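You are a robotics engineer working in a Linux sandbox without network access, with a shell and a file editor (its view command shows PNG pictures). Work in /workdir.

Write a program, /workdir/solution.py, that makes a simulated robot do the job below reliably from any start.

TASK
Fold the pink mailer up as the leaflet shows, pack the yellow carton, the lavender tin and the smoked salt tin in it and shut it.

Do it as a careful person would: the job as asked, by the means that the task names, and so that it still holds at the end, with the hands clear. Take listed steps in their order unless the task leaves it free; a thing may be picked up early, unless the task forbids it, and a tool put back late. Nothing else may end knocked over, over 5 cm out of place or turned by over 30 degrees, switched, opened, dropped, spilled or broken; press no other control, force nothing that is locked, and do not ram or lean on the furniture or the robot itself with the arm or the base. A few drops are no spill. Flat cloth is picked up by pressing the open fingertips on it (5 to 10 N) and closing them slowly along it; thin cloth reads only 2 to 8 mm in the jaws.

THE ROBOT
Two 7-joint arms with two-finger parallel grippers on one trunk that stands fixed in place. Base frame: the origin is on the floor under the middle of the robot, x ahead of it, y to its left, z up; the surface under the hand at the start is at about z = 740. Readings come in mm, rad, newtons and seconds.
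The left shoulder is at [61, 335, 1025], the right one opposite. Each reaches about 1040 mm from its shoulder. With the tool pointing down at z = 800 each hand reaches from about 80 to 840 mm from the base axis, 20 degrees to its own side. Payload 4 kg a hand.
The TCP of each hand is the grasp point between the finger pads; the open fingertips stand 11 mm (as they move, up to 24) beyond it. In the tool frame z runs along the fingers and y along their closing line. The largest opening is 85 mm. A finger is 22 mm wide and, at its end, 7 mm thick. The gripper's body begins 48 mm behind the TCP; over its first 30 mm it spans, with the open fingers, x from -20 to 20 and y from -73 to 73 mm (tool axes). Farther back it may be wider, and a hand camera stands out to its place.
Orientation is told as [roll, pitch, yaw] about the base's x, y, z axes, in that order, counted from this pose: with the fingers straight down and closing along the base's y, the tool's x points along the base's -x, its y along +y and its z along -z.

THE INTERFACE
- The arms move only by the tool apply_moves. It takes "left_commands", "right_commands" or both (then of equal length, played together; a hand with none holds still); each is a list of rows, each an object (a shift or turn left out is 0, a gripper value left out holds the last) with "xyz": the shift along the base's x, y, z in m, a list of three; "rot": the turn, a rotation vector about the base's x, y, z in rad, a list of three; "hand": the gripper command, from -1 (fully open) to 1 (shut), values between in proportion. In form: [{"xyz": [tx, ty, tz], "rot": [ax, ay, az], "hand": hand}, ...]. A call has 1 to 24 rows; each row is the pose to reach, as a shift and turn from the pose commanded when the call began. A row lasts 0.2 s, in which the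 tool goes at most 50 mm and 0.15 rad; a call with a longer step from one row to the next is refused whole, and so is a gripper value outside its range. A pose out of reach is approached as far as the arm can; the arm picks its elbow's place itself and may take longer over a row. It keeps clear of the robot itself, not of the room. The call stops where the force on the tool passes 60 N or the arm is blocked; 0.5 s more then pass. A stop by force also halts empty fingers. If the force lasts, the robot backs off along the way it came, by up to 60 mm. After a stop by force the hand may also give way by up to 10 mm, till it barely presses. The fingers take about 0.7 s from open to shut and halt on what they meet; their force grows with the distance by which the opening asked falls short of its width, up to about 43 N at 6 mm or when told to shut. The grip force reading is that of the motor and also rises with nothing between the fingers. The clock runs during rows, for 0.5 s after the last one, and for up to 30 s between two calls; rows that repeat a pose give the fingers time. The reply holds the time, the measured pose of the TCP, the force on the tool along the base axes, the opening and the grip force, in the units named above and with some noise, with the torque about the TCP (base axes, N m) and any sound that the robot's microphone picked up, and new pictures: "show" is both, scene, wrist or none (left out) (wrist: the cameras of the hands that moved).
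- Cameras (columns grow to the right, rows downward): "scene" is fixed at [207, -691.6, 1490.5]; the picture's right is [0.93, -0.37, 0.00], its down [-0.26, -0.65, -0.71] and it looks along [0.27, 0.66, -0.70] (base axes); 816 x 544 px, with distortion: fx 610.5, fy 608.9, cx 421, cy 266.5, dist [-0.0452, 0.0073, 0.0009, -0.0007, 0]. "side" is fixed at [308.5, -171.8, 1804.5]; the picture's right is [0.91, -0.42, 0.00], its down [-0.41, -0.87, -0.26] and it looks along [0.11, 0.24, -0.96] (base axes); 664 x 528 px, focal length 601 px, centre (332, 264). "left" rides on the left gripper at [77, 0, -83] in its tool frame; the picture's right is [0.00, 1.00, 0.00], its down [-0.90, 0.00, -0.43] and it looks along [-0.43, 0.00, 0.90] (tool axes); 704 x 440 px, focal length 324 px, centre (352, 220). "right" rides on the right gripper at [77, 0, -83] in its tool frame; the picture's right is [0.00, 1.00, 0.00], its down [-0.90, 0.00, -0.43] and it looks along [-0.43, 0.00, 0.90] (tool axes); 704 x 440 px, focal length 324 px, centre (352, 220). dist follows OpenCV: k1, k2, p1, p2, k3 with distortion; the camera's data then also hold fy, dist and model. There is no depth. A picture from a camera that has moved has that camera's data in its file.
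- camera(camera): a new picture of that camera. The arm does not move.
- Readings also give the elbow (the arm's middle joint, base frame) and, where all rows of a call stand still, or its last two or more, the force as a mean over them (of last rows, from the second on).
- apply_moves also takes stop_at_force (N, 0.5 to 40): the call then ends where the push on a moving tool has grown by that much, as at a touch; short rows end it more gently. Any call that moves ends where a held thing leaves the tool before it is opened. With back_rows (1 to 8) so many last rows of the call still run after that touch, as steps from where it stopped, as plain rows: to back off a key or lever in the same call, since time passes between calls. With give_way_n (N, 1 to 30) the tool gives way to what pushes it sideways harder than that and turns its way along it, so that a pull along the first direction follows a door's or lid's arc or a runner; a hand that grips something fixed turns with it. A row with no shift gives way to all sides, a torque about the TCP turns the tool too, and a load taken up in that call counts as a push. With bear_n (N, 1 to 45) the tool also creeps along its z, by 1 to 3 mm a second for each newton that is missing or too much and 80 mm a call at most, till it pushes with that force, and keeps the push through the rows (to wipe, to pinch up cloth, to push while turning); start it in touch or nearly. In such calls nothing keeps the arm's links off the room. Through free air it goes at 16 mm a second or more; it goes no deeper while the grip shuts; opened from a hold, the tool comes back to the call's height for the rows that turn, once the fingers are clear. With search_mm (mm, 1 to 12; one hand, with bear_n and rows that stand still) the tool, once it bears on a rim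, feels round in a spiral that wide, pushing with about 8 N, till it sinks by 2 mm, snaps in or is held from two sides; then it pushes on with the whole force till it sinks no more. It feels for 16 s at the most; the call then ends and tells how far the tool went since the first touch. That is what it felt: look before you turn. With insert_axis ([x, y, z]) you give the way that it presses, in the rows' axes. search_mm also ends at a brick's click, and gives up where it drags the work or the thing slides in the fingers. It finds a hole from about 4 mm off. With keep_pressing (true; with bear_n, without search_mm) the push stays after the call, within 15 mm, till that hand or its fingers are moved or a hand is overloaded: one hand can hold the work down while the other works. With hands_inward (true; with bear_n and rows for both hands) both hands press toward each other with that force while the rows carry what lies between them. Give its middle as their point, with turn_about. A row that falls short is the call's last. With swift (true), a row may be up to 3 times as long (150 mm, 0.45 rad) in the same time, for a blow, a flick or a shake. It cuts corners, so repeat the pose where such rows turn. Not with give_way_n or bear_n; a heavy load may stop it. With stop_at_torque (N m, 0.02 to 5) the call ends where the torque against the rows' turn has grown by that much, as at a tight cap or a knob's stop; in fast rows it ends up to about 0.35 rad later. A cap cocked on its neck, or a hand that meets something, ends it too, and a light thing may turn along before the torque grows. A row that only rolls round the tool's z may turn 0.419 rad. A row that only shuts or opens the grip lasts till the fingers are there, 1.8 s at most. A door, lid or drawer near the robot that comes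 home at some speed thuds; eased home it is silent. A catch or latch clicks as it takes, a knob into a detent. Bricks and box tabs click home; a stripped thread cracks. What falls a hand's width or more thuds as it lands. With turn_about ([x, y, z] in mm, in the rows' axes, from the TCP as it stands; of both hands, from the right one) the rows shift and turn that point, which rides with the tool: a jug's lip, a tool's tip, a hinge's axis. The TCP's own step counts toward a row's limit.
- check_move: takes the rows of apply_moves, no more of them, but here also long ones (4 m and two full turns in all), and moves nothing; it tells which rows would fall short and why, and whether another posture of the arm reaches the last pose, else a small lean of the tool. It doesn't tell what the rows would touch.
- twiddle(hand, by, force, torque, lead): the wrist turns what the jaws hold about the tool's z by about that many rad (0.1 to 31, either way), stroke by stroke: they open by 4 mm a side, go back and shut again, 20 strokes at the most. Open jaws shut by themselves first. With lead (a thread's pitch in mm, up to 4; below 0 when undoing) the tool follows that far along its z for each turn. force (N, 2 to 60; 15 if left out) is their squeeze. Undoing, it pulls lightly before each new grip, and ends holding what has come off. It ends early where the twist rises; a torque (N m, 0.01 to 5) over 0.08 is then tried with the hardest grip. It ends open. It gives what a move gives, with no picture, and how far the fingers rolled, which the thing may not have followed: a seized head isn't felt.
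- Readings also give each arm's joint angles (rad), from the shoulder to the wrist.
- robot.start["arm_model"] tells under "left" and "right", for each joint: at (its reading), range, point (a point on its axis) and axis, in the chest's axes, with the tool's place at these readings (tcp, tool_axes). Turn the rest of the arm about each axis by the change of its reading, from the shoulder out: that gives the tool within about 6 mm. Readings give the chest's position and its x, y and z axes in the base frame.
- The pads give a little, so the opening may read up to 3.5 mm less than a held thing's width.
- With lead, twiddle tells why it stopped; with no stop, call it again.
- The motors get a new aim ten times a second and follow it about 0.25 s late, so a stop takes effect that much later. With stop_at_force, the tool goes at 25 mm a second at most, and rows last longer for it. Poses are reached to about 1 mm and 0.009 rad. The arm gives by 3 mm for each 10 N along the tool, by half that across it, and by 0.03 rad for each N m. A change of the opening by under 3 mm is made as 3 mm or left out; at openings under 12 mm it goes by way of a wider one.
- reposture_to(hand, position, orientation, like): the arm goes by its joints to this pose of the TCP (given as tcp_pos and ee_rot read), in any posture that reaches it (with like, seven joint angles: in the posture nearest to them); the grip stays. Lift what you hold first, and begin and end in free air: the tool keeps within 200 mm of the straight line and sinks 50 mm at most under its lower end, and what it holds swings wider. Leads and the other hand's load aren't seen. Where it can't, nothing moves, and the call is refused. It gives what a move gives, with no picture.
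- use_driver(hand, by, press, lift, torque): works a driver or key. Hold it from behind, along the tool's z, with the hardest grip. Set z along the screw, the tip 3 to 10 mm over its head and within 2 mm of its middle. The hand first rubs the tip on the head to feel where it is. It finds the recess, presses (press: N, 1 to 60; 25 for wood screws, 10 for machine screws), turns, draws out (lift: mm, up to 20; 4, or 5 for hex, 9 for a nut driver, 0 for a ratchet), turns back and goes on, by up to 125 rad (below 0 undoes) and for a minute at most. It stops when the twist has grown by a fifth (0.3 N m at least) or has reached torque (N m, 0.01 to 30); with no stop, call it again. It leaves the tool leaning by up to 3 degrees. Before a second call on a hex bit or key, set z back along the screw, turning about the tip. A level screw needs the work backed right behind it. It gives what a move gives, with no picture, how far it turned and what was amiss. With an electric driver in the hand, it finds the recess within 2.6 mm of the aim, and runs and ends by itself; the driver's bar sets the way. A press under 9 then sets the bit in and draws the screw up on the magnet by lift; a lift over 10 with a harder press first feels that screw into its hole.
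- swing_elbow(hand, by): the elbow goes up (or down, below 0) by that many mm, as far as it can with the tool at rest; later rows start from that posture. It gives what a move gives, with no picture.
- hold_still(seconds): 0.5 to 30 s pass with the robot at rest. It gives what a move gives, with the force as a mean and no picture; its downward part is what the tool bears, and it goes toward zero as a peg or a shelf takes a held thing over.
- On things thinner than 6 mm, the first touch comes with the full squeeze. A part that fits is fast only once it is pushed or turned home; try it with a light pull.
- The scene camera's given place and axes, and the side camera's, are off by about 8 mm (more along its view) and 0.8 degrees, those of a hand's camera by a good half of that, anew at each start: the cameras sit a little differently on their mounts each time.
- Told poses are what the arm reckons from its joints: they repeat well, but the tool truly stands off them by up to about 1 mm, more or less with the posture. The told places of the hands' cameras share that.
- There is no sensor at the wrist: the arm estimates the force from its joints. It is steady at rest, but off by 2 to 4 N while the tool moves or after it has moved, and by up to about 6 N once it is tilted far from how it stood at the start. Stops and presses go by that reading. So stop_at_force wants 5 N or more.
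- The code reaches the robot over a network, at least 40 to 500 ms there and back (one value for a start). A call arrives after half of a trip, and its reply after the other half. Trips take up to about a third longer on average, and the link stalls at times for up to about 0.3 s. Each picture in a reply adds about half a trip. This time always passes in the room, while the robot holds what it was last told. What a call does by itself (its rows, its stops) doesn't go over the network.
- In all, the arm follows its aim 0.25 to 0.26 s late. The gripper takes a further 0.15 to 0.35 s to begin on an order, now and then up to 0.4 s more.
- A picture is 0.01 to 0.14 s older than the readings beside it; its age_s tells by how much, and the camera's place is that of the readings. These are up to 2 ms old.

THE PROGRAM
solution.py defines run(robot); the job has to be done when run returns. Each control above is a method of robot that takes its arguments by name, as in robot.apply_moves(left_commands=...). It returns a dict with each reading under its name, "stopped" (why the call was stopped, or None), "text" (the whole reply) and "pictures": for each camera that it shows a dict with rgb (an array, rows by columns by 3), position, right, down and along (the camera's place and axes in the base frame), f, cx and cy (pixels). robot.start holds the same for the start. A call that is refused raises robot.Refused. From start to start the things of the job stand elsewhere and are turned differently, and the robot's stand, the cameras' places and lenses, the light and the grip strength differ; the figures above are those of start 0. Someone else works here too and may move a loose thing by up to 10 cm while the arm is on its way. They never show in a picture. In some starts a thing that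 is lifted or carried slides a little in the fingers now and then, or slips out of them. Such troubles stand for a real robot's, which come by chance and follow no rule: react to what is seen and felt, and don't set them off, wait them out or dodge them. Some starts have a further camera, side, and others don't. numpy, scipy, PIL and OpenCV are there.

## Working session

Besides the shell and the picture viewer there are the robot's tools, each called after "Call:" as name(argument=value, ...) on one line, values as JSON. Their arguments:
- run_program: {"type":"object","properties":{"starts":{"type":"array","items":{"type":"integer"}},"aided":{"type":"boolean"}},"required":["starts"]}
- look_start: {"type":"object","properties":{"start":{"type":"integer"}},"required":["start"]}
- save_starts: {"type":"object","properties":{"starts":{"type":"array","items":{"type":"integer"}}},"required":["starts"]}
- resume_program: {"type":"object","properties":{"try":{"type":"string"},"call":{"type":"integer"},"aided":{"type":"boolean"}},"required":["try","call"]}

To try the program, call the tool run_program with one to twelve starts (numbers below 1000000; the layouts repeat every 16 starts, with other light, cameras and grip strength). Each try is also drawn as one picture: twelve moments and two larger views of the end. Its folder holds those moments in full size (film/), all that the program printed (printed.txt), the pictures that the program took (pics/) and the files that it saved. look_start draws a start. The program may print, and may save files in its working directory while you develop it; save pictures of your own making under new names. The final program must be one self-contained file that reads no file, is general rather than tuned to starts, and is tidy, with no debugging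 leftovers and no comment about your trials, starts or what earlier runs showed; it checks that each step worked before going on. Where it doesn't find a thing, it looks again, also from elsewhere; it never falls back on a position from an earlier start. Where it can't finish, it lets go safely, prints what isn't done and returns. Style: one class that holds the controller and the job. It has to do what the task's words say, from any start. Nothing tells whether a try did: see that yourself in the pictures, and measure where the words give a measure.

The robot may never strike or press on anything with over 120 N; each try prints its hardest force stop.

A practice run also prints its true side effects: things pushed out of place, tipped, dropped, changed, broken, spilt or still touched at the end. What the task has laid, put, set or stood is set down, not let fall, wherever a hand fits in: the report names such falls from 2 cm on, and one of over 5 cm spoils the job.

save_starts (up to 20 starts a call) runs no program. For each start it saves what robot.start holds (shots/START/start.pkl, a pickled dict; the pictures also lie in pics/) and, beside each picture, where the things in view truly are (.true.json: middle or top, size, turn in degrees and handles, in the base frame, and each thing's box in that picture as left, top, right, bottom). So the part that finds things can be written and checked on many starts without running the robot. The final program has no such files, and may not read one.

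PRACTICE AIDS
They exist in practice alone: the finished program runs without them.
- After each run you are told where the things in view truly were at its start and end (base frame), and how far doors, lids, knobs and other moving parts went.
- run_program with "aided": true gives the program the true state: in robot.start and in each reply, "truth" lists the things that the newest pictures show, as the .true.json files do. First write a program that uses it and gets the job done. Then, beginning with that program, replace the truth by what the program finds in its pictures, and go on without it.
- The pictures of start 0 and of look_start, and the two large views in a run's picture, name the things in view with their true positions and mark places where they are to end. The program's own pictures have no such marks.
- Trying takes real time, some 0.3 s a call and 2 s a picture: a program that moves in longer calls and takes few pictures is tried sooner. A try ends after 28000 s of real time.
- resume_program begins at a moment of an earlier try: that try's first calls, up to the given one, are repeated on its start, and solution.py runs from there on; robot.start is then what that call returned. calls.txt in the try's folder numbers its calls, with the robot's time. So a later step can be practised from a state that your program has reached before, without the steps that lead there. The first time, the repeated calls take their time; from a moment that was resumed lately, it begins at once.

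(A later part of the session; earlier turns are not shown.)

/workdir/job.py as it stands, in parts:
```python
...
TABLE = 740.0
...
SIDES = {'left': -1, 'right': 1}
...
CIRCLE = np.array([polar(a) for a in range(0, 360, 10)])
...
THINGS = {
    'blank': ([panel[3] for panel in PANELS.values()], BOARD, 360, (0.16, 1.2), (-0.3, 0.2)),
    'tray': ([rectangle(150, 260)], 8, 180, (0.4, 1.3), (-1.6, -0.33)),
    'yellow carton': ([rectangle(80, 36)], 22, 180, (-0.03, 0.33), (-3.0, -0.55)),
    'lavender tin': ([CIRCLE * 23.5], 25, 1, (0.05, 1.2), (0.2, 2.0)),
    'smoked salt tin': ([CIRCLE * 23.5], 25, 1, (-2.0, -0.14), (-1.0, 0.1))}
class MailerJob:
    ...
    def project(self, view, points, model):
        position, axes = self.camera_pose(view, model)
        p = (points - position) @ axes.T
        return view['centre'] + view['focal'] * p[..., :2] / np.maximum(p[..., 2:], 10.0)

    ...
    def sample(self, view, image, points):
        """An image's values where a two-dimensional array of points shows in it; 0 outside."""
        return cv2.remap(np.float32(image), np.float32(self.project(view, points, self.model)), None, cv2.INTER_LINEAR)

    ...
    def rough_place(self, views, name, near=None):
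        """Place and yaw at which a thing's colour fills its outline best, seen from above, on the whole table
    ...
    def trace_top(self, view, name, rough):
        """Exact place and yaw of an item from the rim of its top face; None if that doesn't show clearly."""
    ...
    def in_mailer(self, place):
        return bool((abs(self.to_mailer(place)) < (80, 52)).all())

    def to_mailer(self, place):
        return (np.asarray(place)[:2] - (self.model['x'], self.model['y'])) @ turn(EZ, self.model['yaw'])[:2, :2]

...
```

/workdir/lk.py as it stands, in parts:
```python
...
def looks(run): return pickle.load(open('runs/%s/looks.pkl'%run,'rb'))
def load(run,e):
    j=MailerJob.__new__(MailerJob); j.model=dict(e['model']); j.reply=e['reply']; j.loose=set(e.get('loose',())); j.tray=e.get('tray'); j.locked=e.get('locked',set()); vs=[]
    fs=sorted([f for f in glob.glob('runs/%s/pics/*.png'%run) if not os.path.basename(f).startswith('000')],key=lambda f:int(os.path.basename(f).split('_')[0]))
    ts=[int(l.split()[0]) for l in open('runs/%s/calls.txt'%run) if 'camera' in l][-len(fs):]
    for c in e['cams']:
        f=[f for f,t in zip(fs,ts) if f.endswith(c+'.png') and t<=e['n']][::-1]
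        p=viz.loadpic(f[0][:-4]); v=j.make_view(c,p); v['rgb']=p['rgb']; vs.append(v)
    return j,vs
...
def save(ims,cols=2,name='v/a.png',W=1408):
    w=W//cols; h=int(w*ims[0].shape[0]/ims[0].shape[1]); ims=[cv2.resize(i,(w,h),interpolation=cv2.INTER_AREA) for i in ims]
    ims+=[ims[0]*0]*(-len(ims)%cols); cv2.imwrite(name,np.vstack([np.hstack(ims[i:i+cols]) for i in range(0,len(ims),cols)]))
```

```bash
cd /workdir && cat > t1.py <<'E'
from lk import *
import sys
ims=[]
for run in sorted(glob.glob('runs/05[23]_*')):
    run=run[5:]
    for e in looks(run):
        if 'item' not in e or not e['true']: continue
        j,vs=load(run,e); t=e['true']
        if not j.in_mailer(t['centre']): continue
        v=vs[0]; name=e['item']; _,h,_,red,blue=THINGS[name]
        r=j.rough_place(vs,name,np.array(t['centre'])); p=None if r is None else j.trace_top(v,name,r)
        if p is None or np.linalg.norm(p[:2]-t['centre'][:2])>3:
            print(run,e['n'],name,e['cams'],j.to_mailer(t['centre']),t['centre'][2],t['tilt'],None if r is None else j.to_mailer(r),None if p is None else j.to_mailer(p))
            mask=(red[0]<v['red'])&(v['red']<red[1])&(blue[0]<v['blue'])&(v['blue']<blue[1])
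            c=j.project(v,np.array(t['centre'],float),j.model).astype(int); im=v['rgb'][...,::-1].copy(); m=im.copy(); m[mask]=(0,255,255)
            pad=lambda a: cv2.copyMakeBorder(a,200,200,200,200,0)[c[1]+120:c[1]+280,c[0]+120:c[0]+280]
            ims.append(np.hstack([pad(im),pad(m)]))
save(ims,4)
E
python3 t1.py
```

```text
053_start65 225 smoked salt tin ['right'] [21.6 16.4] 765.0 31 [25.6 20.4] None
053_start65 232 smoked salt tin ['right'] [21.6 16.4] 765.0 31 [21.6 20.4] None
053_start65 234 smoked salt tin ['right'] [21.6 16.4] 765.0 31 [21.6 20.4] None
053_start65 241 smoked salt tin ['right'] [21.6 16.4] 765.0 31 [25.6 20.4] None
053_start65 243 smoked salt tin ['right'] [21.6 16.4] 765.0 31 [21.6 20.4] None
053_start65 250 smoked salt tin ['right'] [21.6 16.4] 765.0 31 [21.6 20.4] None
053_start65 252 smoked salt tin ['right'] [21.6 16.4] 765.0 31 [21.6 20.4] None
053_start65 259 smoked salt tin ['right'] [21.6 16.4] 765.0 31 [21.6 20.4] None
053_start65 261 smoked salt tin ['right'] [21.6 16.4] 765.0 31 [21.6 20.4] None
053_start65 268 smoked salt tin ['right'] [21.6 16.4] 765.0 31 [21.6 24.4] None
053_start65 275 smoked salt tin ['right'] [21.6 16.2] 765.0 31 [17.6 12.2] None
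053_start65 283 smoked salt tin ['right'] [21.6 16.2] 765.0 31 [21.6 20.2] None
053_start65 285 smoked salt tin ['right'] [21.6 16.2] 765.0 31 [21.6 20.2] None
053_start65 292 smoked salt tin ['right'] [21.6 16.2] 765.0 31 [21.6 20.2] None
053_start65 294 smoked salt tin ['right'] [21.6 16.2] 765.0 31 [21.6 20.2] None
053_start65 301 smoked salt tin ['right'] [21.6 16.2] 765.0 31 [21.6 20.2] None
053_start65 303 smoked salt tin ['right'] [21.6 16.2] 765.0 31 [21.6 20.2] None
053_start65 310 smoked salt tin ['right'] [21.6 16.2] 765.0 31 [21.6 20.2] None
053_start65 312 smoked salt tin ['right'] [21.6 16.2] 765.0 31 [21.6 20.2] None
053_start65 319 smoked salt tin ['right'] [21.6 16.2] 765.0 31 [21.6 24.2] None
053_start65 321 smoked salt tin ['right'] [21.6 16.2] 765.0 31 [21.6 20.2] None
053_start65 333 smoked salt tin ['right'] [21.8 16.4] 765.0 31 [17.8 12.4] None
053_start65 341 smoked salt tin ['right'] [21.8 16.4] 765.0 31 [21.8 20.4] None
053_start65 343 smoked salt tin ['right'] [21.8 16.4] 765.0 31 [21.8 20.4] None
053_start65 350 smoked salt tin ['right'] [21.8 16.4] 765.0 31 [21.8 20.4] None
053_start65 352 smoked salt tin ['right'] [21.8 16.4] 765.0 31 [21.8 20.4] None
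053_start65 359 smoked salt tin ['right'] [21.8 16.4] 765.0 31 [21.8 20.4] None
053_start65 361 smoked salt tin ['right'] [21.8 16.4] 765.0 31 [21.8 20.4] None
053_start65 368 smoked salt tin ['right'] [21.8 16.4] 765.0 31 [21.8 20.4] None
053_start65 370 smoked salt tin ['right'] [21.8 16.4] 765.0 31 [21.8 20.4] None
053_start65 377 smoked salt tin ['right'] [21.8 16.4] 765.0 31 [21.8 20.4] None
053_start65 379 smoked salt tin ['right'] [21.8 16.4] 765.0 31 [21.8 20.4] None
053_start65 391 smoked salt tin ['right'] [21.9 17.3] 765.0 31 [17.8 13.4] None
053_start66 202 yellow carton ['right'] [ -0.3 -25.4] 754.0 0 [ -0.2 -17.4] None
053_start66 206 yellow carton ['right'] [ -0.3 -25.4] 754.0 0 [ -0.2 -17.4] None
053_start66 210 yellow carton ['right'] [ -0.3 -25.4] 754.0 0 [ -0.2 -17.4] None
053_start66 214 yellow carton ['right'] [ -0.3 -25.4] 754.0 0 [ -0.2 -17.4] None
053_start66 218 yellow carton ['right'] [ -0.3 -25.4] 754.0 0 [ -0.2 -17.4] None
053_start66 230 yellow carton ['right'] [ -0.1 -25.4] 754.0 0 [ -0.1 -17.4] None
053_start66 234 yellow carton ['right'] [ -0.1 -25.4] 754.0 0 [ -0.1 -17.4] None
053_start66 238 yellow carton ['right'] [ -0.1 -25.4] 754.0 0 [ -0.1 -17.4] None
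053_start66 242 yellow carton ['right'] [ -0.1 -25.4] 754.0 0 [ -0.1 -17.4] None
053_start66 246 yellow carton ['right'] [ -0.1 -25.4] 754.0 0 [ -0.1 -17.4] None
053_start66 258 yellow carton ['right'] [ -0.2 -25.3] 754.0 0 [ -0.1 -17.3] None
053_start66 262 yellow carton ['right'] [ -0.2 -25.3] 754.0 0 [ -0.1 -17.3] None
053_start66 266 yellow carton ['right'] [ -0.2 -25.3] 754.0 0 [ -0.1 -17.3] None
053_start66 270 yellow carton ['right'] [ -0.2 -25.3] 754.0 0 [ -0.1 -17.3] None
053_start66 274 yellow carton ['right'] [ -0.2 -25.3] 754.0 0 [ -0.1 -17.3] None
053_start67 222 smoked salt tin ['right'] [67.4 18.3] 766.0 88 [63.4 18.3] None
053_start68 181 yellow carton ['right'] [  5.4 -24. ] 754.0 180 [  5.4 -20. ] [  5.1 -16.8]
053_start68 185 yellow carton ['right'] [  5.4 -24. ] 754.0 180 [  5.4 -20. ] [  5.1 -17.1]
053_start68 189 yellow carton ['right'] [  5.4 -24. ] 754.0 180 [  5.4 -20. ] [  5.1 -17.4]
053_start68 193 yellow carton ['right'] [  5.4 -24. ] 754.0 180 [  5.4 -20. ] [  4.9 -17.1]
053_start68 197 yellow carton ['right'] [  5.4 -24. ] 754.0 180 [  5.4 -20. ] [  5.4 -17.1]
053_start68 209 yellow carton ['right'] [  5.3 -24.1] 754.0 180 [  5.3 -20.1] [  5.  -16.9]
053_start68 211 yellow carton ['right'] [  5.3 -24.1] 754.0 180 [  5.3 -20.1] None
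053_start68 213 yellow carton ['right'] [  5.3 -24.1] 754.0 180 [  5.3 -20.1] [  5.  -16.4]
053_start68 217 yellow carton ['right'] [  5.3 -24.1] 754.0 180 [  5.3 -20.1] [  5.3 -16.1]
053_start68 221 yellow carton ['right'] [  5.3 -24.1] 754.0 180 [  5.3 -20.1] [  5.3 -16.9]
053_start68 225 yellow carton ['right'] [  5.3 -24.1] 754.0 180 [  5.3 -20.1] [  5.3 -16.7]
053_start68 237 yellow carton ['right'] [  5.2 -24. ] 754.0 180 [  5.2 -20. ] [  5.2 -17.6]
053_start68 241 yellow carton ['right'] [  5.2 -24. ] 754.0 180 [  5.2 -20. ] [  5.2 -17.4]
053_start68 245 yellow carton ['right'] [  5.2 -24. ] 754.0 180 [  5.2 -20. ] [  5.2 -17.4]
053_start68 249 yellow carton ['right'] [  5.2 -24. ] 754.0 180 [  5.2 -20. ] [  5.  -17.3]
053_start68 253 yellow carton ['right'] [  5.2 -24. ] 754.0 180 [  5.2 -20. ] [  5.2 -17.1]
053_start70 222 smoked salt tin ['right'] [53.2 17.5] 755.0 0 None None
```

View /workdir/v/a.png

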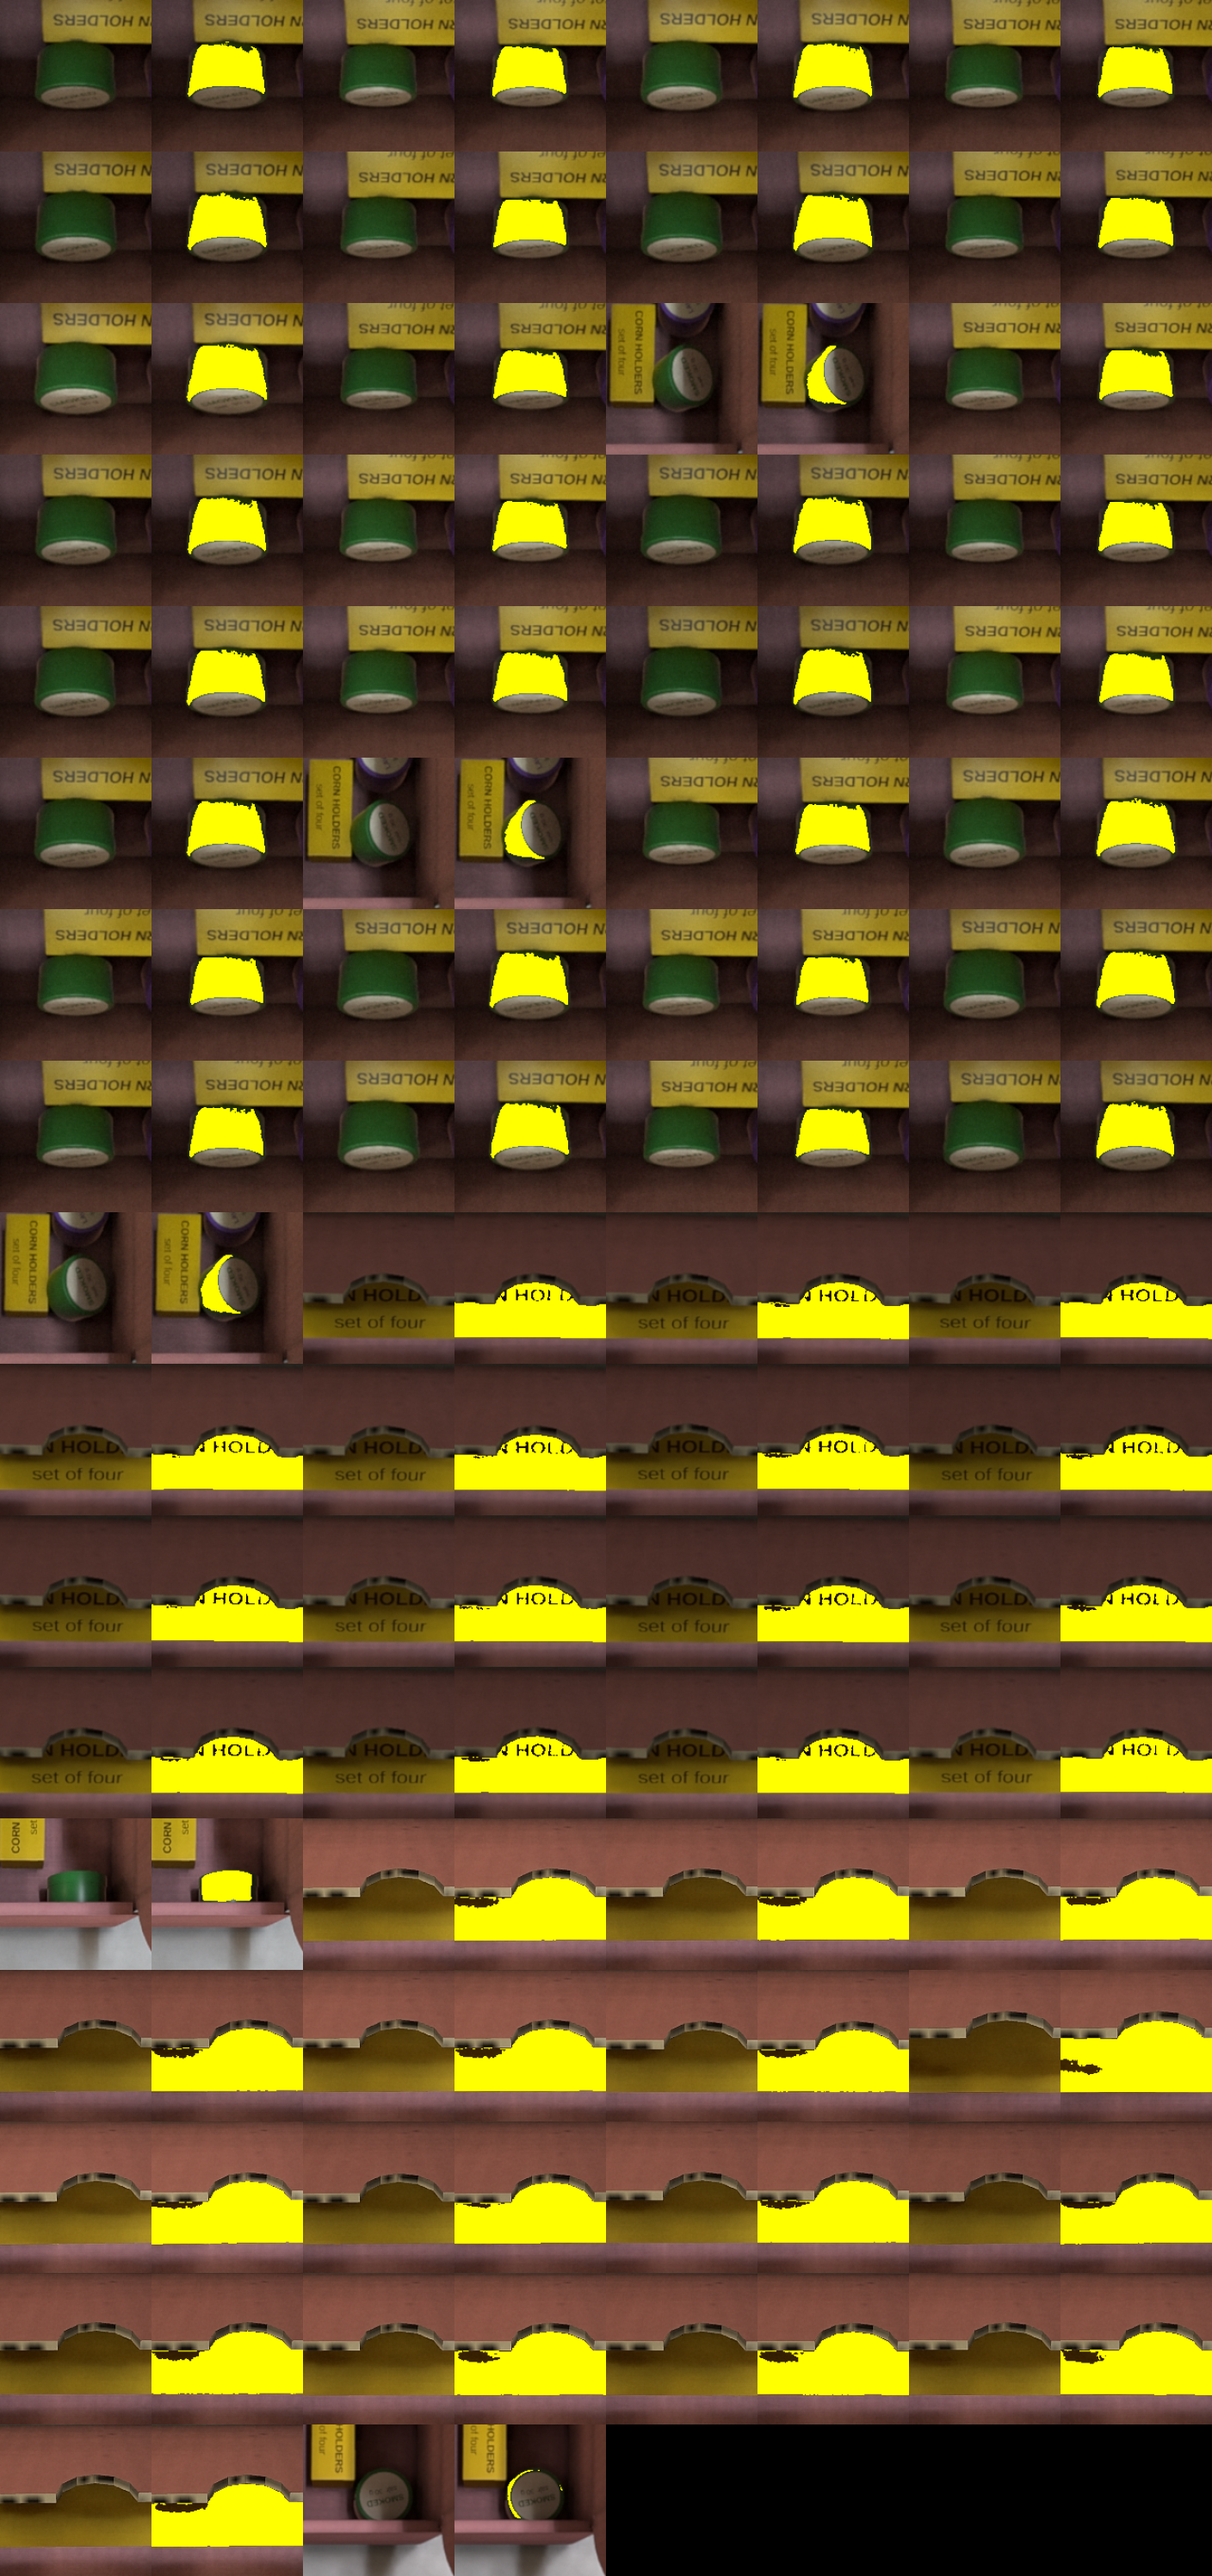

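```bash
cd /workdir && cat > t1.py <<'E'
from lk import *
import sys, collections
def score(self, views, name, near, K, thr):
    outlines, height, period, red, blue = THINGS[name]
    if 'smoked' in name: red=(red[0],thr)
    cell = 4.0
    low, high = (near[:2] - 220, near[:2] + 220)
    x, y = np.meshgrid(np.arange(low[0], high[0], cell), np.arange(low[1], high[1], cell))
    level = np.dstack([x, y, np.full_like(x, TABLE + min(height, 18))])
    votes, seen = 0, 1e-3
    for view in views:
        mask = (red[0] < view['red']) & (view['red'] < red[1]) & (blue[0] < view['blue']) & (view['blue'] < blue[1])
        mask = cv2.morphologyEx(np.uint8(mask), cv2.MORPH_CLOSE, np.ones((K, K)))
        for contour in cv2.findContours(mask, cv2.RETR_EXTERNAL, cv2.CHAIN_APPROX_SIMPLE)[0]:
            cv2.fillConvexPoly(mask, cv2.convexHull(contour), 1)
        weight = self.sample(view, ~view['hidden'], level) * (3 if view['name'] in SIDES else 1)
        votes = votes + weight * (2.5 * self.sample(view, mask, level) - 0.5)
        seen = seen + weight
    votes = np.clip(votes / seen, -0.5, 1)
    half = int(max(np.linalg.norm(outline, axis=1).max() for outline in outlines) / cell) + 7
    inside = np.zeros((2 * half + 1, 2 * half + 1), np.float32)
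    cv2.fillConvexPoly(inside, np.int32((outlines[0]/cell+half).round()), 1)
    around = cv2.dilate(inside, np.ones((11, 11))) - cv2.dilate(inside, np.ones((3, 3)))
    s = cv2.filter2D(votes, -1, inside / inside.sum() - around / around.sum(), borderType=cv2.BORDER_CONSTANT)
    d=np.hypot(x-near[0],y-near[1])
    return s[d<12].max(), s[d>45].max()
R=collections.defaultdict(list)
for run in sorted(glob.glob('runs/04[789]_*')+glob.glob('runs/05[23]_*')):
    run=run[5:]; seen=set()
    for e in looks(run):
        if 'item' not in e or not e['true'] or 'tin' not in e['item']: continue
        t=e['true']
        if t['tilt'] and t['tilt']<170 and t['tilt']>10: continue
        try: j,vs=load(run,e)
        except Exception as ex: continue
        for K in (3,7):
            for thr in ((-0.14,-0.1,-0.06) if 'smoked' in e['item'] else (0,)):
                R[e['item'],j.in_mailer(t['centre']),K,thr].append((*score(j,vs,e['item'],np.array(t['centre']),K,thr),run,e['n']))
for k,v in sorted(R.items()):
    a=sorted(v); b=sorted(v,key=lambda q:-q[1])
    print(k,len(v),'true low',['%.2f %s/%d'%(q[0],q[2][-2:],q[3]) for q in a[:4]],'false high',['%.2f %s/%d'%(q[1],q[2][-2:],q[3]) for q in b[:3]])
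E
python3 t1.py
```

```text
('lavender tin', False, 3, 0) 68 true low ['1.21 56/187', '1.26 19/176', '1.26 65/178', '1.27 48/175'] false high ['1.11 64/178', '1.04 48/175', '1.00 64/176']
('lavender tin', False, 7, 0) 68 true low ['1.21 56/187', '1.26 19/176', '1.26 65/178', '1.27 48/175'] false high ['1.31 48/175', '1.27 64/178', '1.14 54/175']
('lavender tin', True, 3, 0) 65 true low ['1.33 71/206', '1.33 39/196', '1.33 38/265', '1.34 58/200'] false high ['0.36 63/201', '0.36 65/193', '0.36 65/201']
('lavender tin', True, 7, 0) 65 true low ['1.33 71/206', '1.33 39/196', '1.33 38/265', '1.34 58/200'] false high ['0.36 63/201', '0.36 65/193', '0.36 65/201']
('smoked salt tin', False, 3, -0.14) 67 true low ['0.05 54/214', '0.98 24/198', '0.98 48/202', '1.30 48/206'] false high ['0.37 38/267', '0.36 54/221', '0.35 70/203']
('smoked salt tin', False, 3, -0.1) 67 true low ['0.05 54/214', '1.00 48/202', '1.19 24/198', '1.29 57/200'] false high ['0.37 38/267', '0.36 54/221', '0.35 70/203']
('smoked salt tin', False, 3, -0.06) 67 true low ['0.05 54/214', '0.99 48/202', '1.28 57/200', '1.30 16/198'] false high ['0.37 38/267', '0.36 54/221', '0.35 70/203']
('smoked salt tin', False, 7, -0.14) 67 true low ['0.05 54/214', '0.98 24/198', '0.98 48/202', '1.30 48/206'] false high ['0.37 38/267', '0.36 54/221', '0.35 70/203']
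('smoked salt tin', False, 7, -0.1) 67 true low ['0.05 54/214', '1.00 48/202', '1.19 24/198', '1.29 57/200'] false high ['0.37 38/267', '0.36 54/221', '0.35 70/203']
('smoked salt tin', False, 7, -0.06) 67 true low ['0.05 54/214', '0.99 48/202', '1.28 57/200', '1.30 16/198'] false high ['0.37 38/267', '0.36 54/221', '0.35 70/203']
('smoked salt tin', True, 3, -0.14) 29 true low ['0.40 70/222', '1.06 52/220', '1.15 69/223', '1.22 39/223'] false high ['0.36 56/231', '0.36 38/284', '0.36 16/211']
('smoked salt tin', True, 3, -0.1) 29 true low ['0.60 70/222', '1.27 52/220', '1.28 69/223', '1.29 49/217'] false high ['0.36 56/231', '0.36 38/284', '0.36 16/211']
('smoked salt tin', True, 3, -0.06) 29 true low ['1.15 70/222', '1.30 27/216', '1.31 48/221', '1.31 54/238'] false high ['0.36 56/231', '0.36 38/284', '0.36 16/211']
('smoked salt tin', True, 7, -0.14) 29 true low ['0.49 70/222', '1.12 52/220', '1.15 69/223', '1.23 21/216'] false high ['0.36 56/231', '0.36 38/284', '0.36 16/211']
('smoked salt tin', True, 7, -0.1) 29 true low ['0.60 70/222', '1.27 52/220', '1.28 69/223', '1.29 49/217'] false high ['0.36 56/231', '0.36 38/284', '0.36 16/211']
('smoked salt tin', True, 7, -0.06) 29 true low ['1.15 70/222', '1.30 27/216', '1.31 48/221', '1.31 54/238'] false high ['0.36 56/231', '0.36 38/284', '0.36 16/211']
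```

```bash
cd /workdir && cat > t2.py <<'E'
from lk import *
ims=[]
for run,n in (('053_start64',178),('052_start48',175),('052_start54',175),('052_start54',214)):
    e=[e for e in looks(run) if e['n']==n and 'item' in e][0]; j,vs=load(run,e); v=vs[0]; _,h,_,red,blue=THINGS[e['item']]
    mask=(red[0]<v['red'])&(v['red']<red[1])&(blue[0]<v['blue'])&(v['blue']<blue[1])
    im=v['rgb'][...,::-1].copy(); m=im.copy(); m[mask]=(0,255,255); ims+=[im,m]; print(e['item'],e['place'],e['true']['centre'])
save(ims,4)
E
python3 t2.py
```

```text
lavender tin [ 456.3 -375.2   20.2] [456.0, -375.0, 756.0]
lavender tin [ 456.3 -375.8   20.2] [455.0, -375.0, 756.0]
lavender tin [ 691.3 -109.8   20.2] [690.0, -110.0, 756.0]
smoked salt tin [555.5 -18.4   0. ] [683.0, -42.0, 756.0]
```

View /workdir/v/a.png

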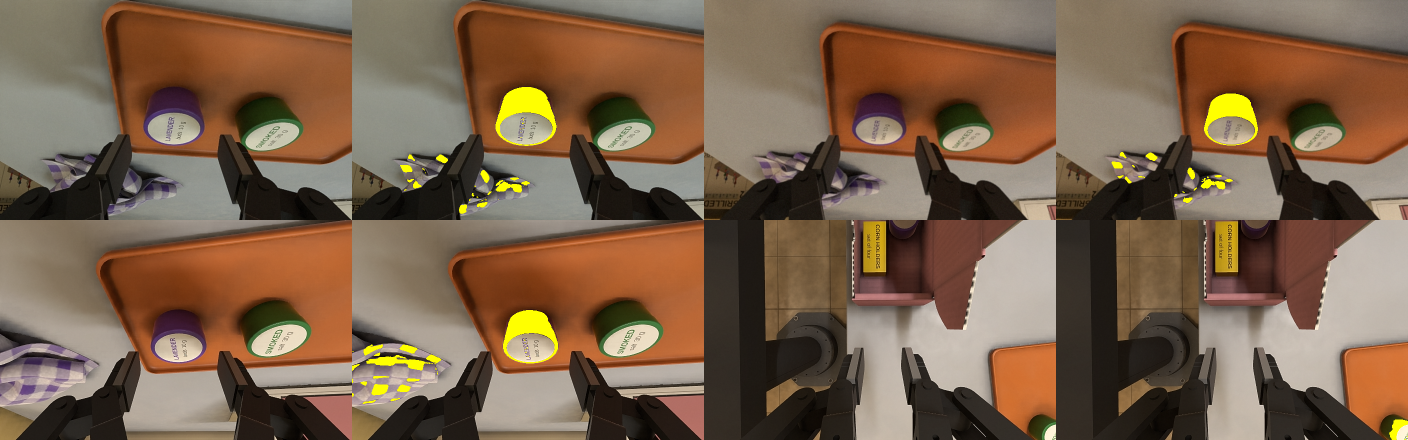

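```bash
cd /workdir && cat > t2.py <<'E'
from lk import *
import collections
H=collections.defaultdict(list)
for run in sorted(glob.glob('runs/04[789]_*')+glob.glob('runs/05[23]_*')):
    run=run[5:]
    for e in looks(run):
        if 'item' not in e or not e['true'] or 'lav' not in e['item']: continue
        t=e['true']
        try: j,vs=load(run,e)
        except Exception: continue
        v=vs[0]; _,h,_,red,blue=THINGS[e['item']]
        mask=(red[0]<v['red'])&(v['red']<red[1])&(blue[0]<v['blue'])&(v['blue']<blue[1])&~v['hidden']
        c=np.array(t['centre'],float); pts=np.vstack([np.insert(c[:2]+CIRCLE*28,2,z,axis=1) for z in (c[2]-14,c[2]+14)])
        m=np.zeros(mask.shape,np.uint8); cv2.fillConvexPoly(m,cv2.convexHull(j.project(v,pts,j.model).astype(np.int32)),1); m=m>0
        for k,mm in ((('tin',j.in_mailer(c),e['cams'][0]),mask&m),(('other',),mask&~m)):
            if mm.sum()>(150 if k[0]=='other' else 10): H[k].append((*np.percentile(v['blue'][mm],[25,50,90]),*np.percentile(v['red'][mm],[25,50,90]),mm.sum(),int(run.split('start')[1])))
np.set_printoptions(precision=2)
for k,a in H.items():
    a=np.array(a); print(k,len(a),'\n min',a.min(0),'\n med',np.median(a,0),'\n max',a.max(0), sorted(set(a[:,-1].astype(int)%16)) if k[0]=='other' else '')
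E
python3 t2.py
```

```text
('tin', False, 'right') 68 
 min [   0.33    0.45    0.54    0.29    0.38    0.55 1907.     16.  ] 
 med [   0.37    0.49    0.61    0.34    0.51    0.63 4363.5    49.  ] 
 max [   0.47    0.56    0.7     0.41    0.6     0.69 6036.     71.  ] 
('other',) 58 
 min [  0.22   0.24   0.37   0.07   0.09   0.16 207.    16.  ] 
 med [   0.26    0.35    0.61    0.13    0.17    0.3  1658.     50.  ] 
 max [   0.36    0.52    0.72    0.19    0.26    0.33 7551.     71.  ] [np.int64(0), np.int64(1), np.int64(2), np.int64(3), np.int64(4), np.int64(5), np.int64(6), np.int64(7), np.int64(8), np.int64(9), np.int64(10), np.int64(11), np.int64(12), np.int64(13), np.int64(14), np.int64(15)]
('tin', True, 'left') 61 
 min [  0.26   0.31   0.41   0.19   0.27   0.41 618.    16.  ] 
 med [  0.28   0.35   0.51   0.29   0.4    0.48 782.    50.  ] 
 max [  0.32   0.41   0.58   0.42   0.46   0.52 916.    71.  ] 
('tin', True, 'right') 4 
 min [   0.32    0.42    0.56    0.29    0.42    0.47 1895.     64.  ] 
 med [   0.41    0.49    0.65    0.32    0.43    0.48 3135.     66.5 ] 
 max [   0.5     0.55    0.68    0.39    0.43    0.49 3802.     69.  ] 
```

```bash
cd /workdir && python3 - <<'E'
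s=open('t1.py').read()
s=s.replace("if 'smoked' in name: red=(red[0],thr)","red=(red[0],thr) if 'smoked' in name else (thr,red[1])")
s=s.replace("for K in (3,7):","for K in (3,):").replace("((-0.14,-0.1,-0.06) if 'smoked' in e['item'] else (0,))","((-0.08,-0.06,-0.04) if 'smoked' in e['item'] else (0.05,0.18,0.22,0.26,0.3))")
open('t1.py','w').write(s)
E
python3 t1.py | cut -c1-200; cat vt.py | head -40; ls shots | head -30
```

```text
('lavender tin', False, 3, 0.05) 68 true low ['1.21 56/187', '1.26 19/176', '1.26 65/178', '1.27 48/175'] false high ['1.11 64/178', '1.04 48/175', '1.00 64/176']
('lavender tin', False, 3, 0.18) 68 true low ['1.21 56/187', '1.26 19/176', '1.27 65/178', '1.27 48/175'] false high ['0.52 48/173', '0.51 16/169', '0.45 64/178']
('lavender tin', False, 3, 0.22) 68 true low ['1.21 56/187', '1.26 19/176', '1.27 48/175', '1.27 21/174'] false high ['0.44 48/173', '0.43 16/169', '0.40 64/178']
('lavender tin', False, 3, 0.26) 68 true low ['1.21 56/187', '1.26 19/176', '1.27 48/175', '1.27 21/174'] false high ['0.41 16/169', '0.35 59/172', '0.35 65/176']
('lavender tin', False, 3, 0.3) 68 true low ['1.21 56/187', '1.23 24/173', '1.27 19/176', '1.27 48/175'] false high ['0.36 48/173', '0.35 59/172', '0.35 65/176']
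('lavender tin', True, 3, 0.05) 65 true low ['1.33 71/206', '1.33 39/196', '1.33 38/265', '1.34 58/200'] false high ['0.36 63/201', '0.36 65/193', '0.36 65/201']
('lavender tin', True, 3, 0.18) 65 true low ['1.33 71/206', '1.33 39/196', '1.33 38/265', '1.34 58/200'] false high ['0.36 63/201', '0.36 65/193', '0.36 65/201']
('lavender tin', True, 3, 0.22) 65 true low ['1.33 71/206', '1.33 39/196', '1.33 38/265', '1.34 58/200'] false high ['0.36 63/201', '0.36 65/193', '0.36 65/201']
('lavender tin', True, 3, 0.26) 65 true low ['1.33 71/206', '1.33 39/196', '1.33 38/265', '1.34 58/200'] false high ['0.36 63/201', '0.36 65/193', '0.36 65/201']
('lavender tin', True, 3, 0.3) 65 true low ['0.61 24/196', '0.77 57/196', '0.81 52/201', '0.87 50/199'] false high ['0.36 63/201', '0.36 65/193', '0.36 65/201']
('smoked salt tin', False, 3, -0.08) 67 true low ['0.05 54/214', '0.99 48/202', '1.29 57/200', '1.31 48/206'] false high ['0.37 38/267', '0.36 54/221', '0.35 70/203']
('smoked salt tin', False, 3, -0.06) 67 true low ['0.05 54/214', '0.99 48/202', '1.28 57/200', '1.30 16/198'] false high ['0.37 38/267', '0.36 54/221', '0.35 70/203']
('smoked salt tin', False, 3, -0.04) 67 true low ['0.05 54/214', '0.98 48/202', '1.28 57/200', '1.30 16/198'] false high ['0.87 51/203', '0.38 51/205', '0.37 38/267']
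('smoked salt tin', True, 3, -0.08) 29 true low ['1.04 70/222', '1.30 27/216', '1.30 49/217', '1.30 69/223'] false high ['0.36 56/231', '0.36 38/284', '0.36 16/211']
('smoked salt tin', True, 3, -0.06) 29 true low ['1.15 70/222', '1.30 27/216', '1.31 48/221', '1.31 54/238'] false high ['0.36 56/231', '0.36 38/284', '0.36 16/211']
('smoked salt tin', True, 3, -0.04) 29 true low ['1.15 70/222', '1.30 27/216', '1.31 54/238', '1.32 69/223'] false high ['0.36 56/231', '0.36 38/284', '0.36 16/211']
import numpy as np,cv2,glob,pickle,json,time,viz,os
ns={}; exec(open('p0.py').read()+open('p1.py').read(),ns); globals().update(ns)
np.set_printoptions(precision=2,suppress=True,linewidth=200)
class V(MailerJob):
    def __init__(s):
        s.model={k:0.0 for k in POSE+FOLDS}; s.model.update({k:0.0 for k in MOUNT}); s.reply={}; s.poses={}
    def tool_pose(s,h):
        if h in s.poses: return s.poses[h]
        return np.array(s.reply[h+'_tcp_pos'],float), Rotation.from_euler('xyz',s.reply[h+'_ee_rot']).as_matrix()@TOOL_DOWN
    def ground(s,p): return 744.0
    def load(s,run,n,cams):
        h=pickle.load(open(glob.glob('runs/%s*/hist.pkl'%run)[0],'rb')); d=glob.glob('runs/%s*'%run)[0]
        pics={c:viz.loadpic('%s/pics/%03d_%s'%(d,n,c)) for c in cams}
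        c0=[c for c in cams if c in SIDES][0]
        e=min(h.values(),key=lambda v:np.linalg.norm(v['cmd'][c0][0]+v['cmd'][c0][1]@[77,0,-83]-pics[c0]['position'])+0.3*abs(v['n']-n))
        for k in SIDES:
            s.poses[k]=e['cmd'][k]; s.reply[k+'_opening']=e['open'][k]; s.reply[k+'_elbow']=[200,-500*SIDES[k],1300]
        s.T=e['T']; vs=[s.make_view(c,p) for c,p in pics.items()]
        for v,p in zip(vs,pics.values()): v['rgb']=p['rgb']
        return vs
    def draw(s,v,model,r=3):
        im=v['rgb'][...,::-1].copy(); im[v['hidden']]=im[v['hidden']]//2+np.uint8([60,0,0]); im=cv2.resize(im,None,fx=2,fy=2,interpolation=cv2.INTER_CUBIC)
        rows,px,n,st,sh=s.find_edges(v,model,r)
        for p,q,a,b in zip(px,n,st,sh):
            m=(p-b*q+.25)*2; cv2.circle(im,(int(round(m[0])),int(round(m[1]))),2,(0,255,0) if a>.25 and abs(b)<1.5 else (0,255,255) if a>.25 else (255,0,0),-1)
        return im
def save(ims,cols=2,name='v/a.png',W=1408):
    w=W//cols; ims=[cv2.resize(i,(w,int(w*440/704)),interpolation=cv2.INTER_AREA) for i in ims]
    ims+=[ims[0]*0]*(-len(ims)%cols); cv2.imwrite(name,np.vstack([np.hstack(ims[i:i+cols]) for i in range(0,len(ims),cols)]))
NAMES={'front':'front wall','back':'back wall','lid':'lid','tuck':'tuck flap',**{'%s %s'%(s,a):'%s %s'%(s,b) for s in SIDES for a,b in (('front ear','front ear'),('back ear','back ear'),('outer','outer wall'),('top','wall top'),('inner','inner wall'),('wing','lid wing'))}}
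def true_model(T):
    m=T['pink mailer']; out=dict(x=m['centre'][0],y=m['centre'][1],yaw=m['yaw'])
    for k,n in NAMES.items():
        if 'pink mailer '+n in T: out[k]=T['pink mailer '+n]['now']
    return out
0
1
10
11
12
13
14
15
2
3
4
5
6
7
8
9
```

```bash
cd /workdir && for r in runs/052_start4[789] runs/052_start5[0-4] runs/053_start71 runs/053_start67; do echo $r; awk '/===== shutting/{f=1} f' $r/log.txt | grep -E "go L" | sed 's/go L .* R /R /' | awk 'NR>=8 && NR<=10' | cut -c1-100;  awk '/===== shutting/{f=1} f' $r/log.txt | grep LOOK | sed 's/front=.*ri=[0-9()]*//; s/lfe=.*li=[0-9()]*//' | tail -n +2| cut -c1-200; done
```

```text
runs/052_start47
[257 537s]   R [ 35.5 -40.2  77.6] F[0.9 2.2 2.5] o59.1
[258 539s]   R [ 35.  -40.3  59.9] F[1.  1.6 7.7] o59.9
[259 540s]   R [ 35.1 -43.3 155. ] F[-0.4 -0.1 -0.8] o58.9
[263 548s] LOOK lr sup 0.96 cpu 0.9 x=424 y=233 yaw=-90  rw=90
runs/052_start48
[261 556s]   R [ 35.1 -40.8  77.2] F[-0.8  3.9  5.3] o59.1
[262 558s]   R [ 34.5 -40.7  60.4] F[ 0.5  1.1 11.4] o60.1
[263 560s]   R [ 34.5 -43.1 155.3] F[-0.8 -1.   0.6] o58.4
[267 568s] LOOK lr sup 0.96 cpu 0.8 x=424 y=230 yaw=-90  rw=88
runs/052_start49
[257 500s]   R [ 35.3 -40.9  76.6] F[0.3 2.6 0.9] o58.8
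[258 502s]   R [ 34.7 -40.6  59.8] F[2.1 2.6 8. ] o59.9
[259 503s]   R [ 34.6 -43.6 153.5] F[ 0.1  0.6 -0.9] o58.0
[263 511s] LOOK lr sup 0.96 cpu 0.8 x=422 y=230 yaw=-90  rw=90
runs/052_start50
[258 526s]   R [ 35.3 -41.3  76.8] F[0.8 2.3 2.4] o58.3
[259 528s]   R [ 35.1 -40.3  59.6] F[3.4 1.3 9.2] o59.6
[260 529s]   R [ 35.2 -43.7 153.9] F[ 1.   0.8 -1.6] o57.6
[264 537s] LOOK lr sup 0.97 cpu 0.8 x=423 y=227 yaw=-90  rw=89
runs/052_start51
[260 558s]   R [ 35.8 -40.8  77. ] F[0.6 1.5 1.3] o58.9
[261 560s]   R [ 34.7 -41.3  60. ] F[ 1.2  0.7 10. ] o60.0
[262 562s]   R [ 34.7 -42.6 153.2] F[-0.4 -0.3  1. ] o58.4
[266 569s] LOOK lr sup 0.97 cpu 0.8 x=424 y=233 yaw=-91  rw=89
runs/052_start52
[260 574s]   R [ 35.3 -41.1  76.7] F[1.2 1.9 1.7] o58.4
[261 576s]   R [ 35.  -40.9  60.1] F[ 4.  -0.   9.9] o59.1
[262 578s]   R [ 34.8 -43.4 154.9] F[-0.3 -0.7  0.5] o58.0
[266 585s] LOOK lr sup 0.97 cpu 0.9 x=425 y=232 yaw=-90  rw=96
runs/052_start53
[258 501s]   R [ 35.1 -40.9  76.3] F[1.8 1.7 1.6] o58.3
[259 503s]   R [ 34.9 -41.   59.3] F[1.9 2.5 9.6] o59.2
[260 504s]   R [ 34.7 -43.7 153.9] F[1.9 1.2 1.8] o57.7
[264 511s] LOOK lr sup 0.97 cpu 0.8 x=422 y=232 yaw=-90  rw=88
runs/052_start54
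[278 517s]   R [ 35.3 -41.   76.9] F[-1.   1.7  1.8] o58.3
[279 519s]   R [ 35.1 -39.9  60.4] F[0.5 0.7 9.1] o59.1
[280 520s]   R [ 35.9 -42.9 154.6] F[-1.4 -0.   0.1] o58.1
[284 527s] LOOK lr sup 0.97 cpu 0.9 x=423(425) y=258 yaw=-91  rw=88
runs/053_start71
[265 593s]   R [ 35.  -39.9  79.9] F[ 1.9 -0.3  4.8] o58.9
[267 597s]   R [ 34.6 -37.7  64.7] F[ 3.9  0.9 13.6] o60.8
[267 597s]   R [ 34.6 -37.7  64.7] F[ 3.9  0.9 13.6] o60.8
[273 608s] LOOK lr sup 0.89 cpu 0.8 x=447 y=227 yaw=-96  rw=91
runs/053_start67
[267 503s]   R [ 33.  -30.3  96.4] F[ 3.4  7.5 24.7] o62.4
[269 506s]   R [ 33.3 -41.   64.7] F[ 1.8 -0.7 13.9] o66.8
[269 506s]   R [ 33.3 -41.   64.7] F[ 1.8 -0.7 13.9] o66.8
[275 516s] LOOK lr sup 0.93 cpu 0.8 x=400(402) y=230 yaw=-104  rw=89
[279 525s] LOOK r sup 0.95 cpu 0.0 x=400(402) y=230 yaw=-104  rw=90
[293 552s] LOOK lr sup 0.93 cpu 0.9 x=380 y=231 yaw=-116  rw=91
[296 559s] LOOK r sup 0.97 cpu 0.0 x=381 y=231 yaw=-116  rw=91
[308 583s] LOOK lr sup 0.93 cpu 0.7 x=380 y=231 yaw=-116  rw=91
```

Call:
save_starts(starts=[1000,1001,1002,1003,1004,1005,1006,1007,1008,1009,1010,1011,1012,1013,1014,1015,1016,1017,1018,1019])

```text
shots/1000: start.pkl, pics/000_scene.true.json, pics/000_right.true.json, pics/000_left.true.json, pics/000_side.true.json
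shots/1001: start.pkl, pics/000_scene.true.json, pics/000_right.true.json, pics/000_left.true.json, pics/000_side.true.json
shots/1002: start.pkl, pics/000_scene.true.json, pics/000_right.true.json, pics/000_left.true.json, pics/000_side.true.json
shots/1003: start.pkl, pics/000_scene.true.json, pics/000_right.true.json, pics/000_left.true.json, pics/000_side.true.json
shots/1004: start.pkl, pics/000_scene.true.json, pics/000_right.true.json, pics/000_left.true.json, pics/000_side.true.json
shots/1005: start.pkl, pics/000_scene.true.json, pics/000_right.true.json, pics/000_left.true.json, pics/000_side.true.json
shots/1006: start.pkl, pics/000_scene.true.json, pics/000_right.true.json, pics/000_left.true.json, pics/000_side.true.json
shots/1007: start.pkl, pics/000_scene.true.json, pics/000_right.true.json, pics/000_left.true.json, pics/000_side.true.json
shots/1008: start.pkl, pics/000_scene.true.json, pics/000_right.true.json, pics/000_left.true.json, pics/000_side.true.json
shots/1009: start.pkl, pics/000_scene.true.json, pics/000_right.true.json, pics/000_left.true.json, pics/000_side.true.json
shots/1010: start.pkl, pics/000_scene.true.json, pics/000_right.true.json, pics/000_left.true.json, pics/000_side.true.json
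shots/1011: start.pkl, pics/000_scene.true.json, pics/000_right.true.json, pics/000_left.true.json, pics/000_side.true.json
shots/1012: start.pkl, pics/000_scene.true.json, pics/000_right.true.json, pics/000_left.true.json, pics/000_side.true.json
shots/1013: start.pkl, pics/000_scene.true.json, pics/000_right.true.json, pics/000_left.true.json, pics/000_side.true.json
shots/1014: start.pkl, pics/000_scene.true.json, pics/000_right.true.json, pics/000_left.true.json, pics/000_side.true.json
shots/1015: start.pkl, pics/000_scene.true.json, pics/000_right.true.json, pics/000_left.true.json, pics/000_side.true.json
shots/1016: start.pkl, pics/000_scene.true.json, pics/000_right.true.json, pics/000_left.true.json, pics/000_side.true.json
shots/1017: start.pkl, pics/000_scene.true.json, pics/000_right.true.json, pics/000_left.true.json, pics/000_side.true.json
shots/1018: start.pkl, pics/000_scene.true.json, pics/000_right.true.json, pics/000_left.true.json, pics/000_side.true.json
shots/1019: start.pkl, pics/000_scene.true.json, pics/000_right.true.json, pics/000_left.true.json, pics/000_side.true.json
```

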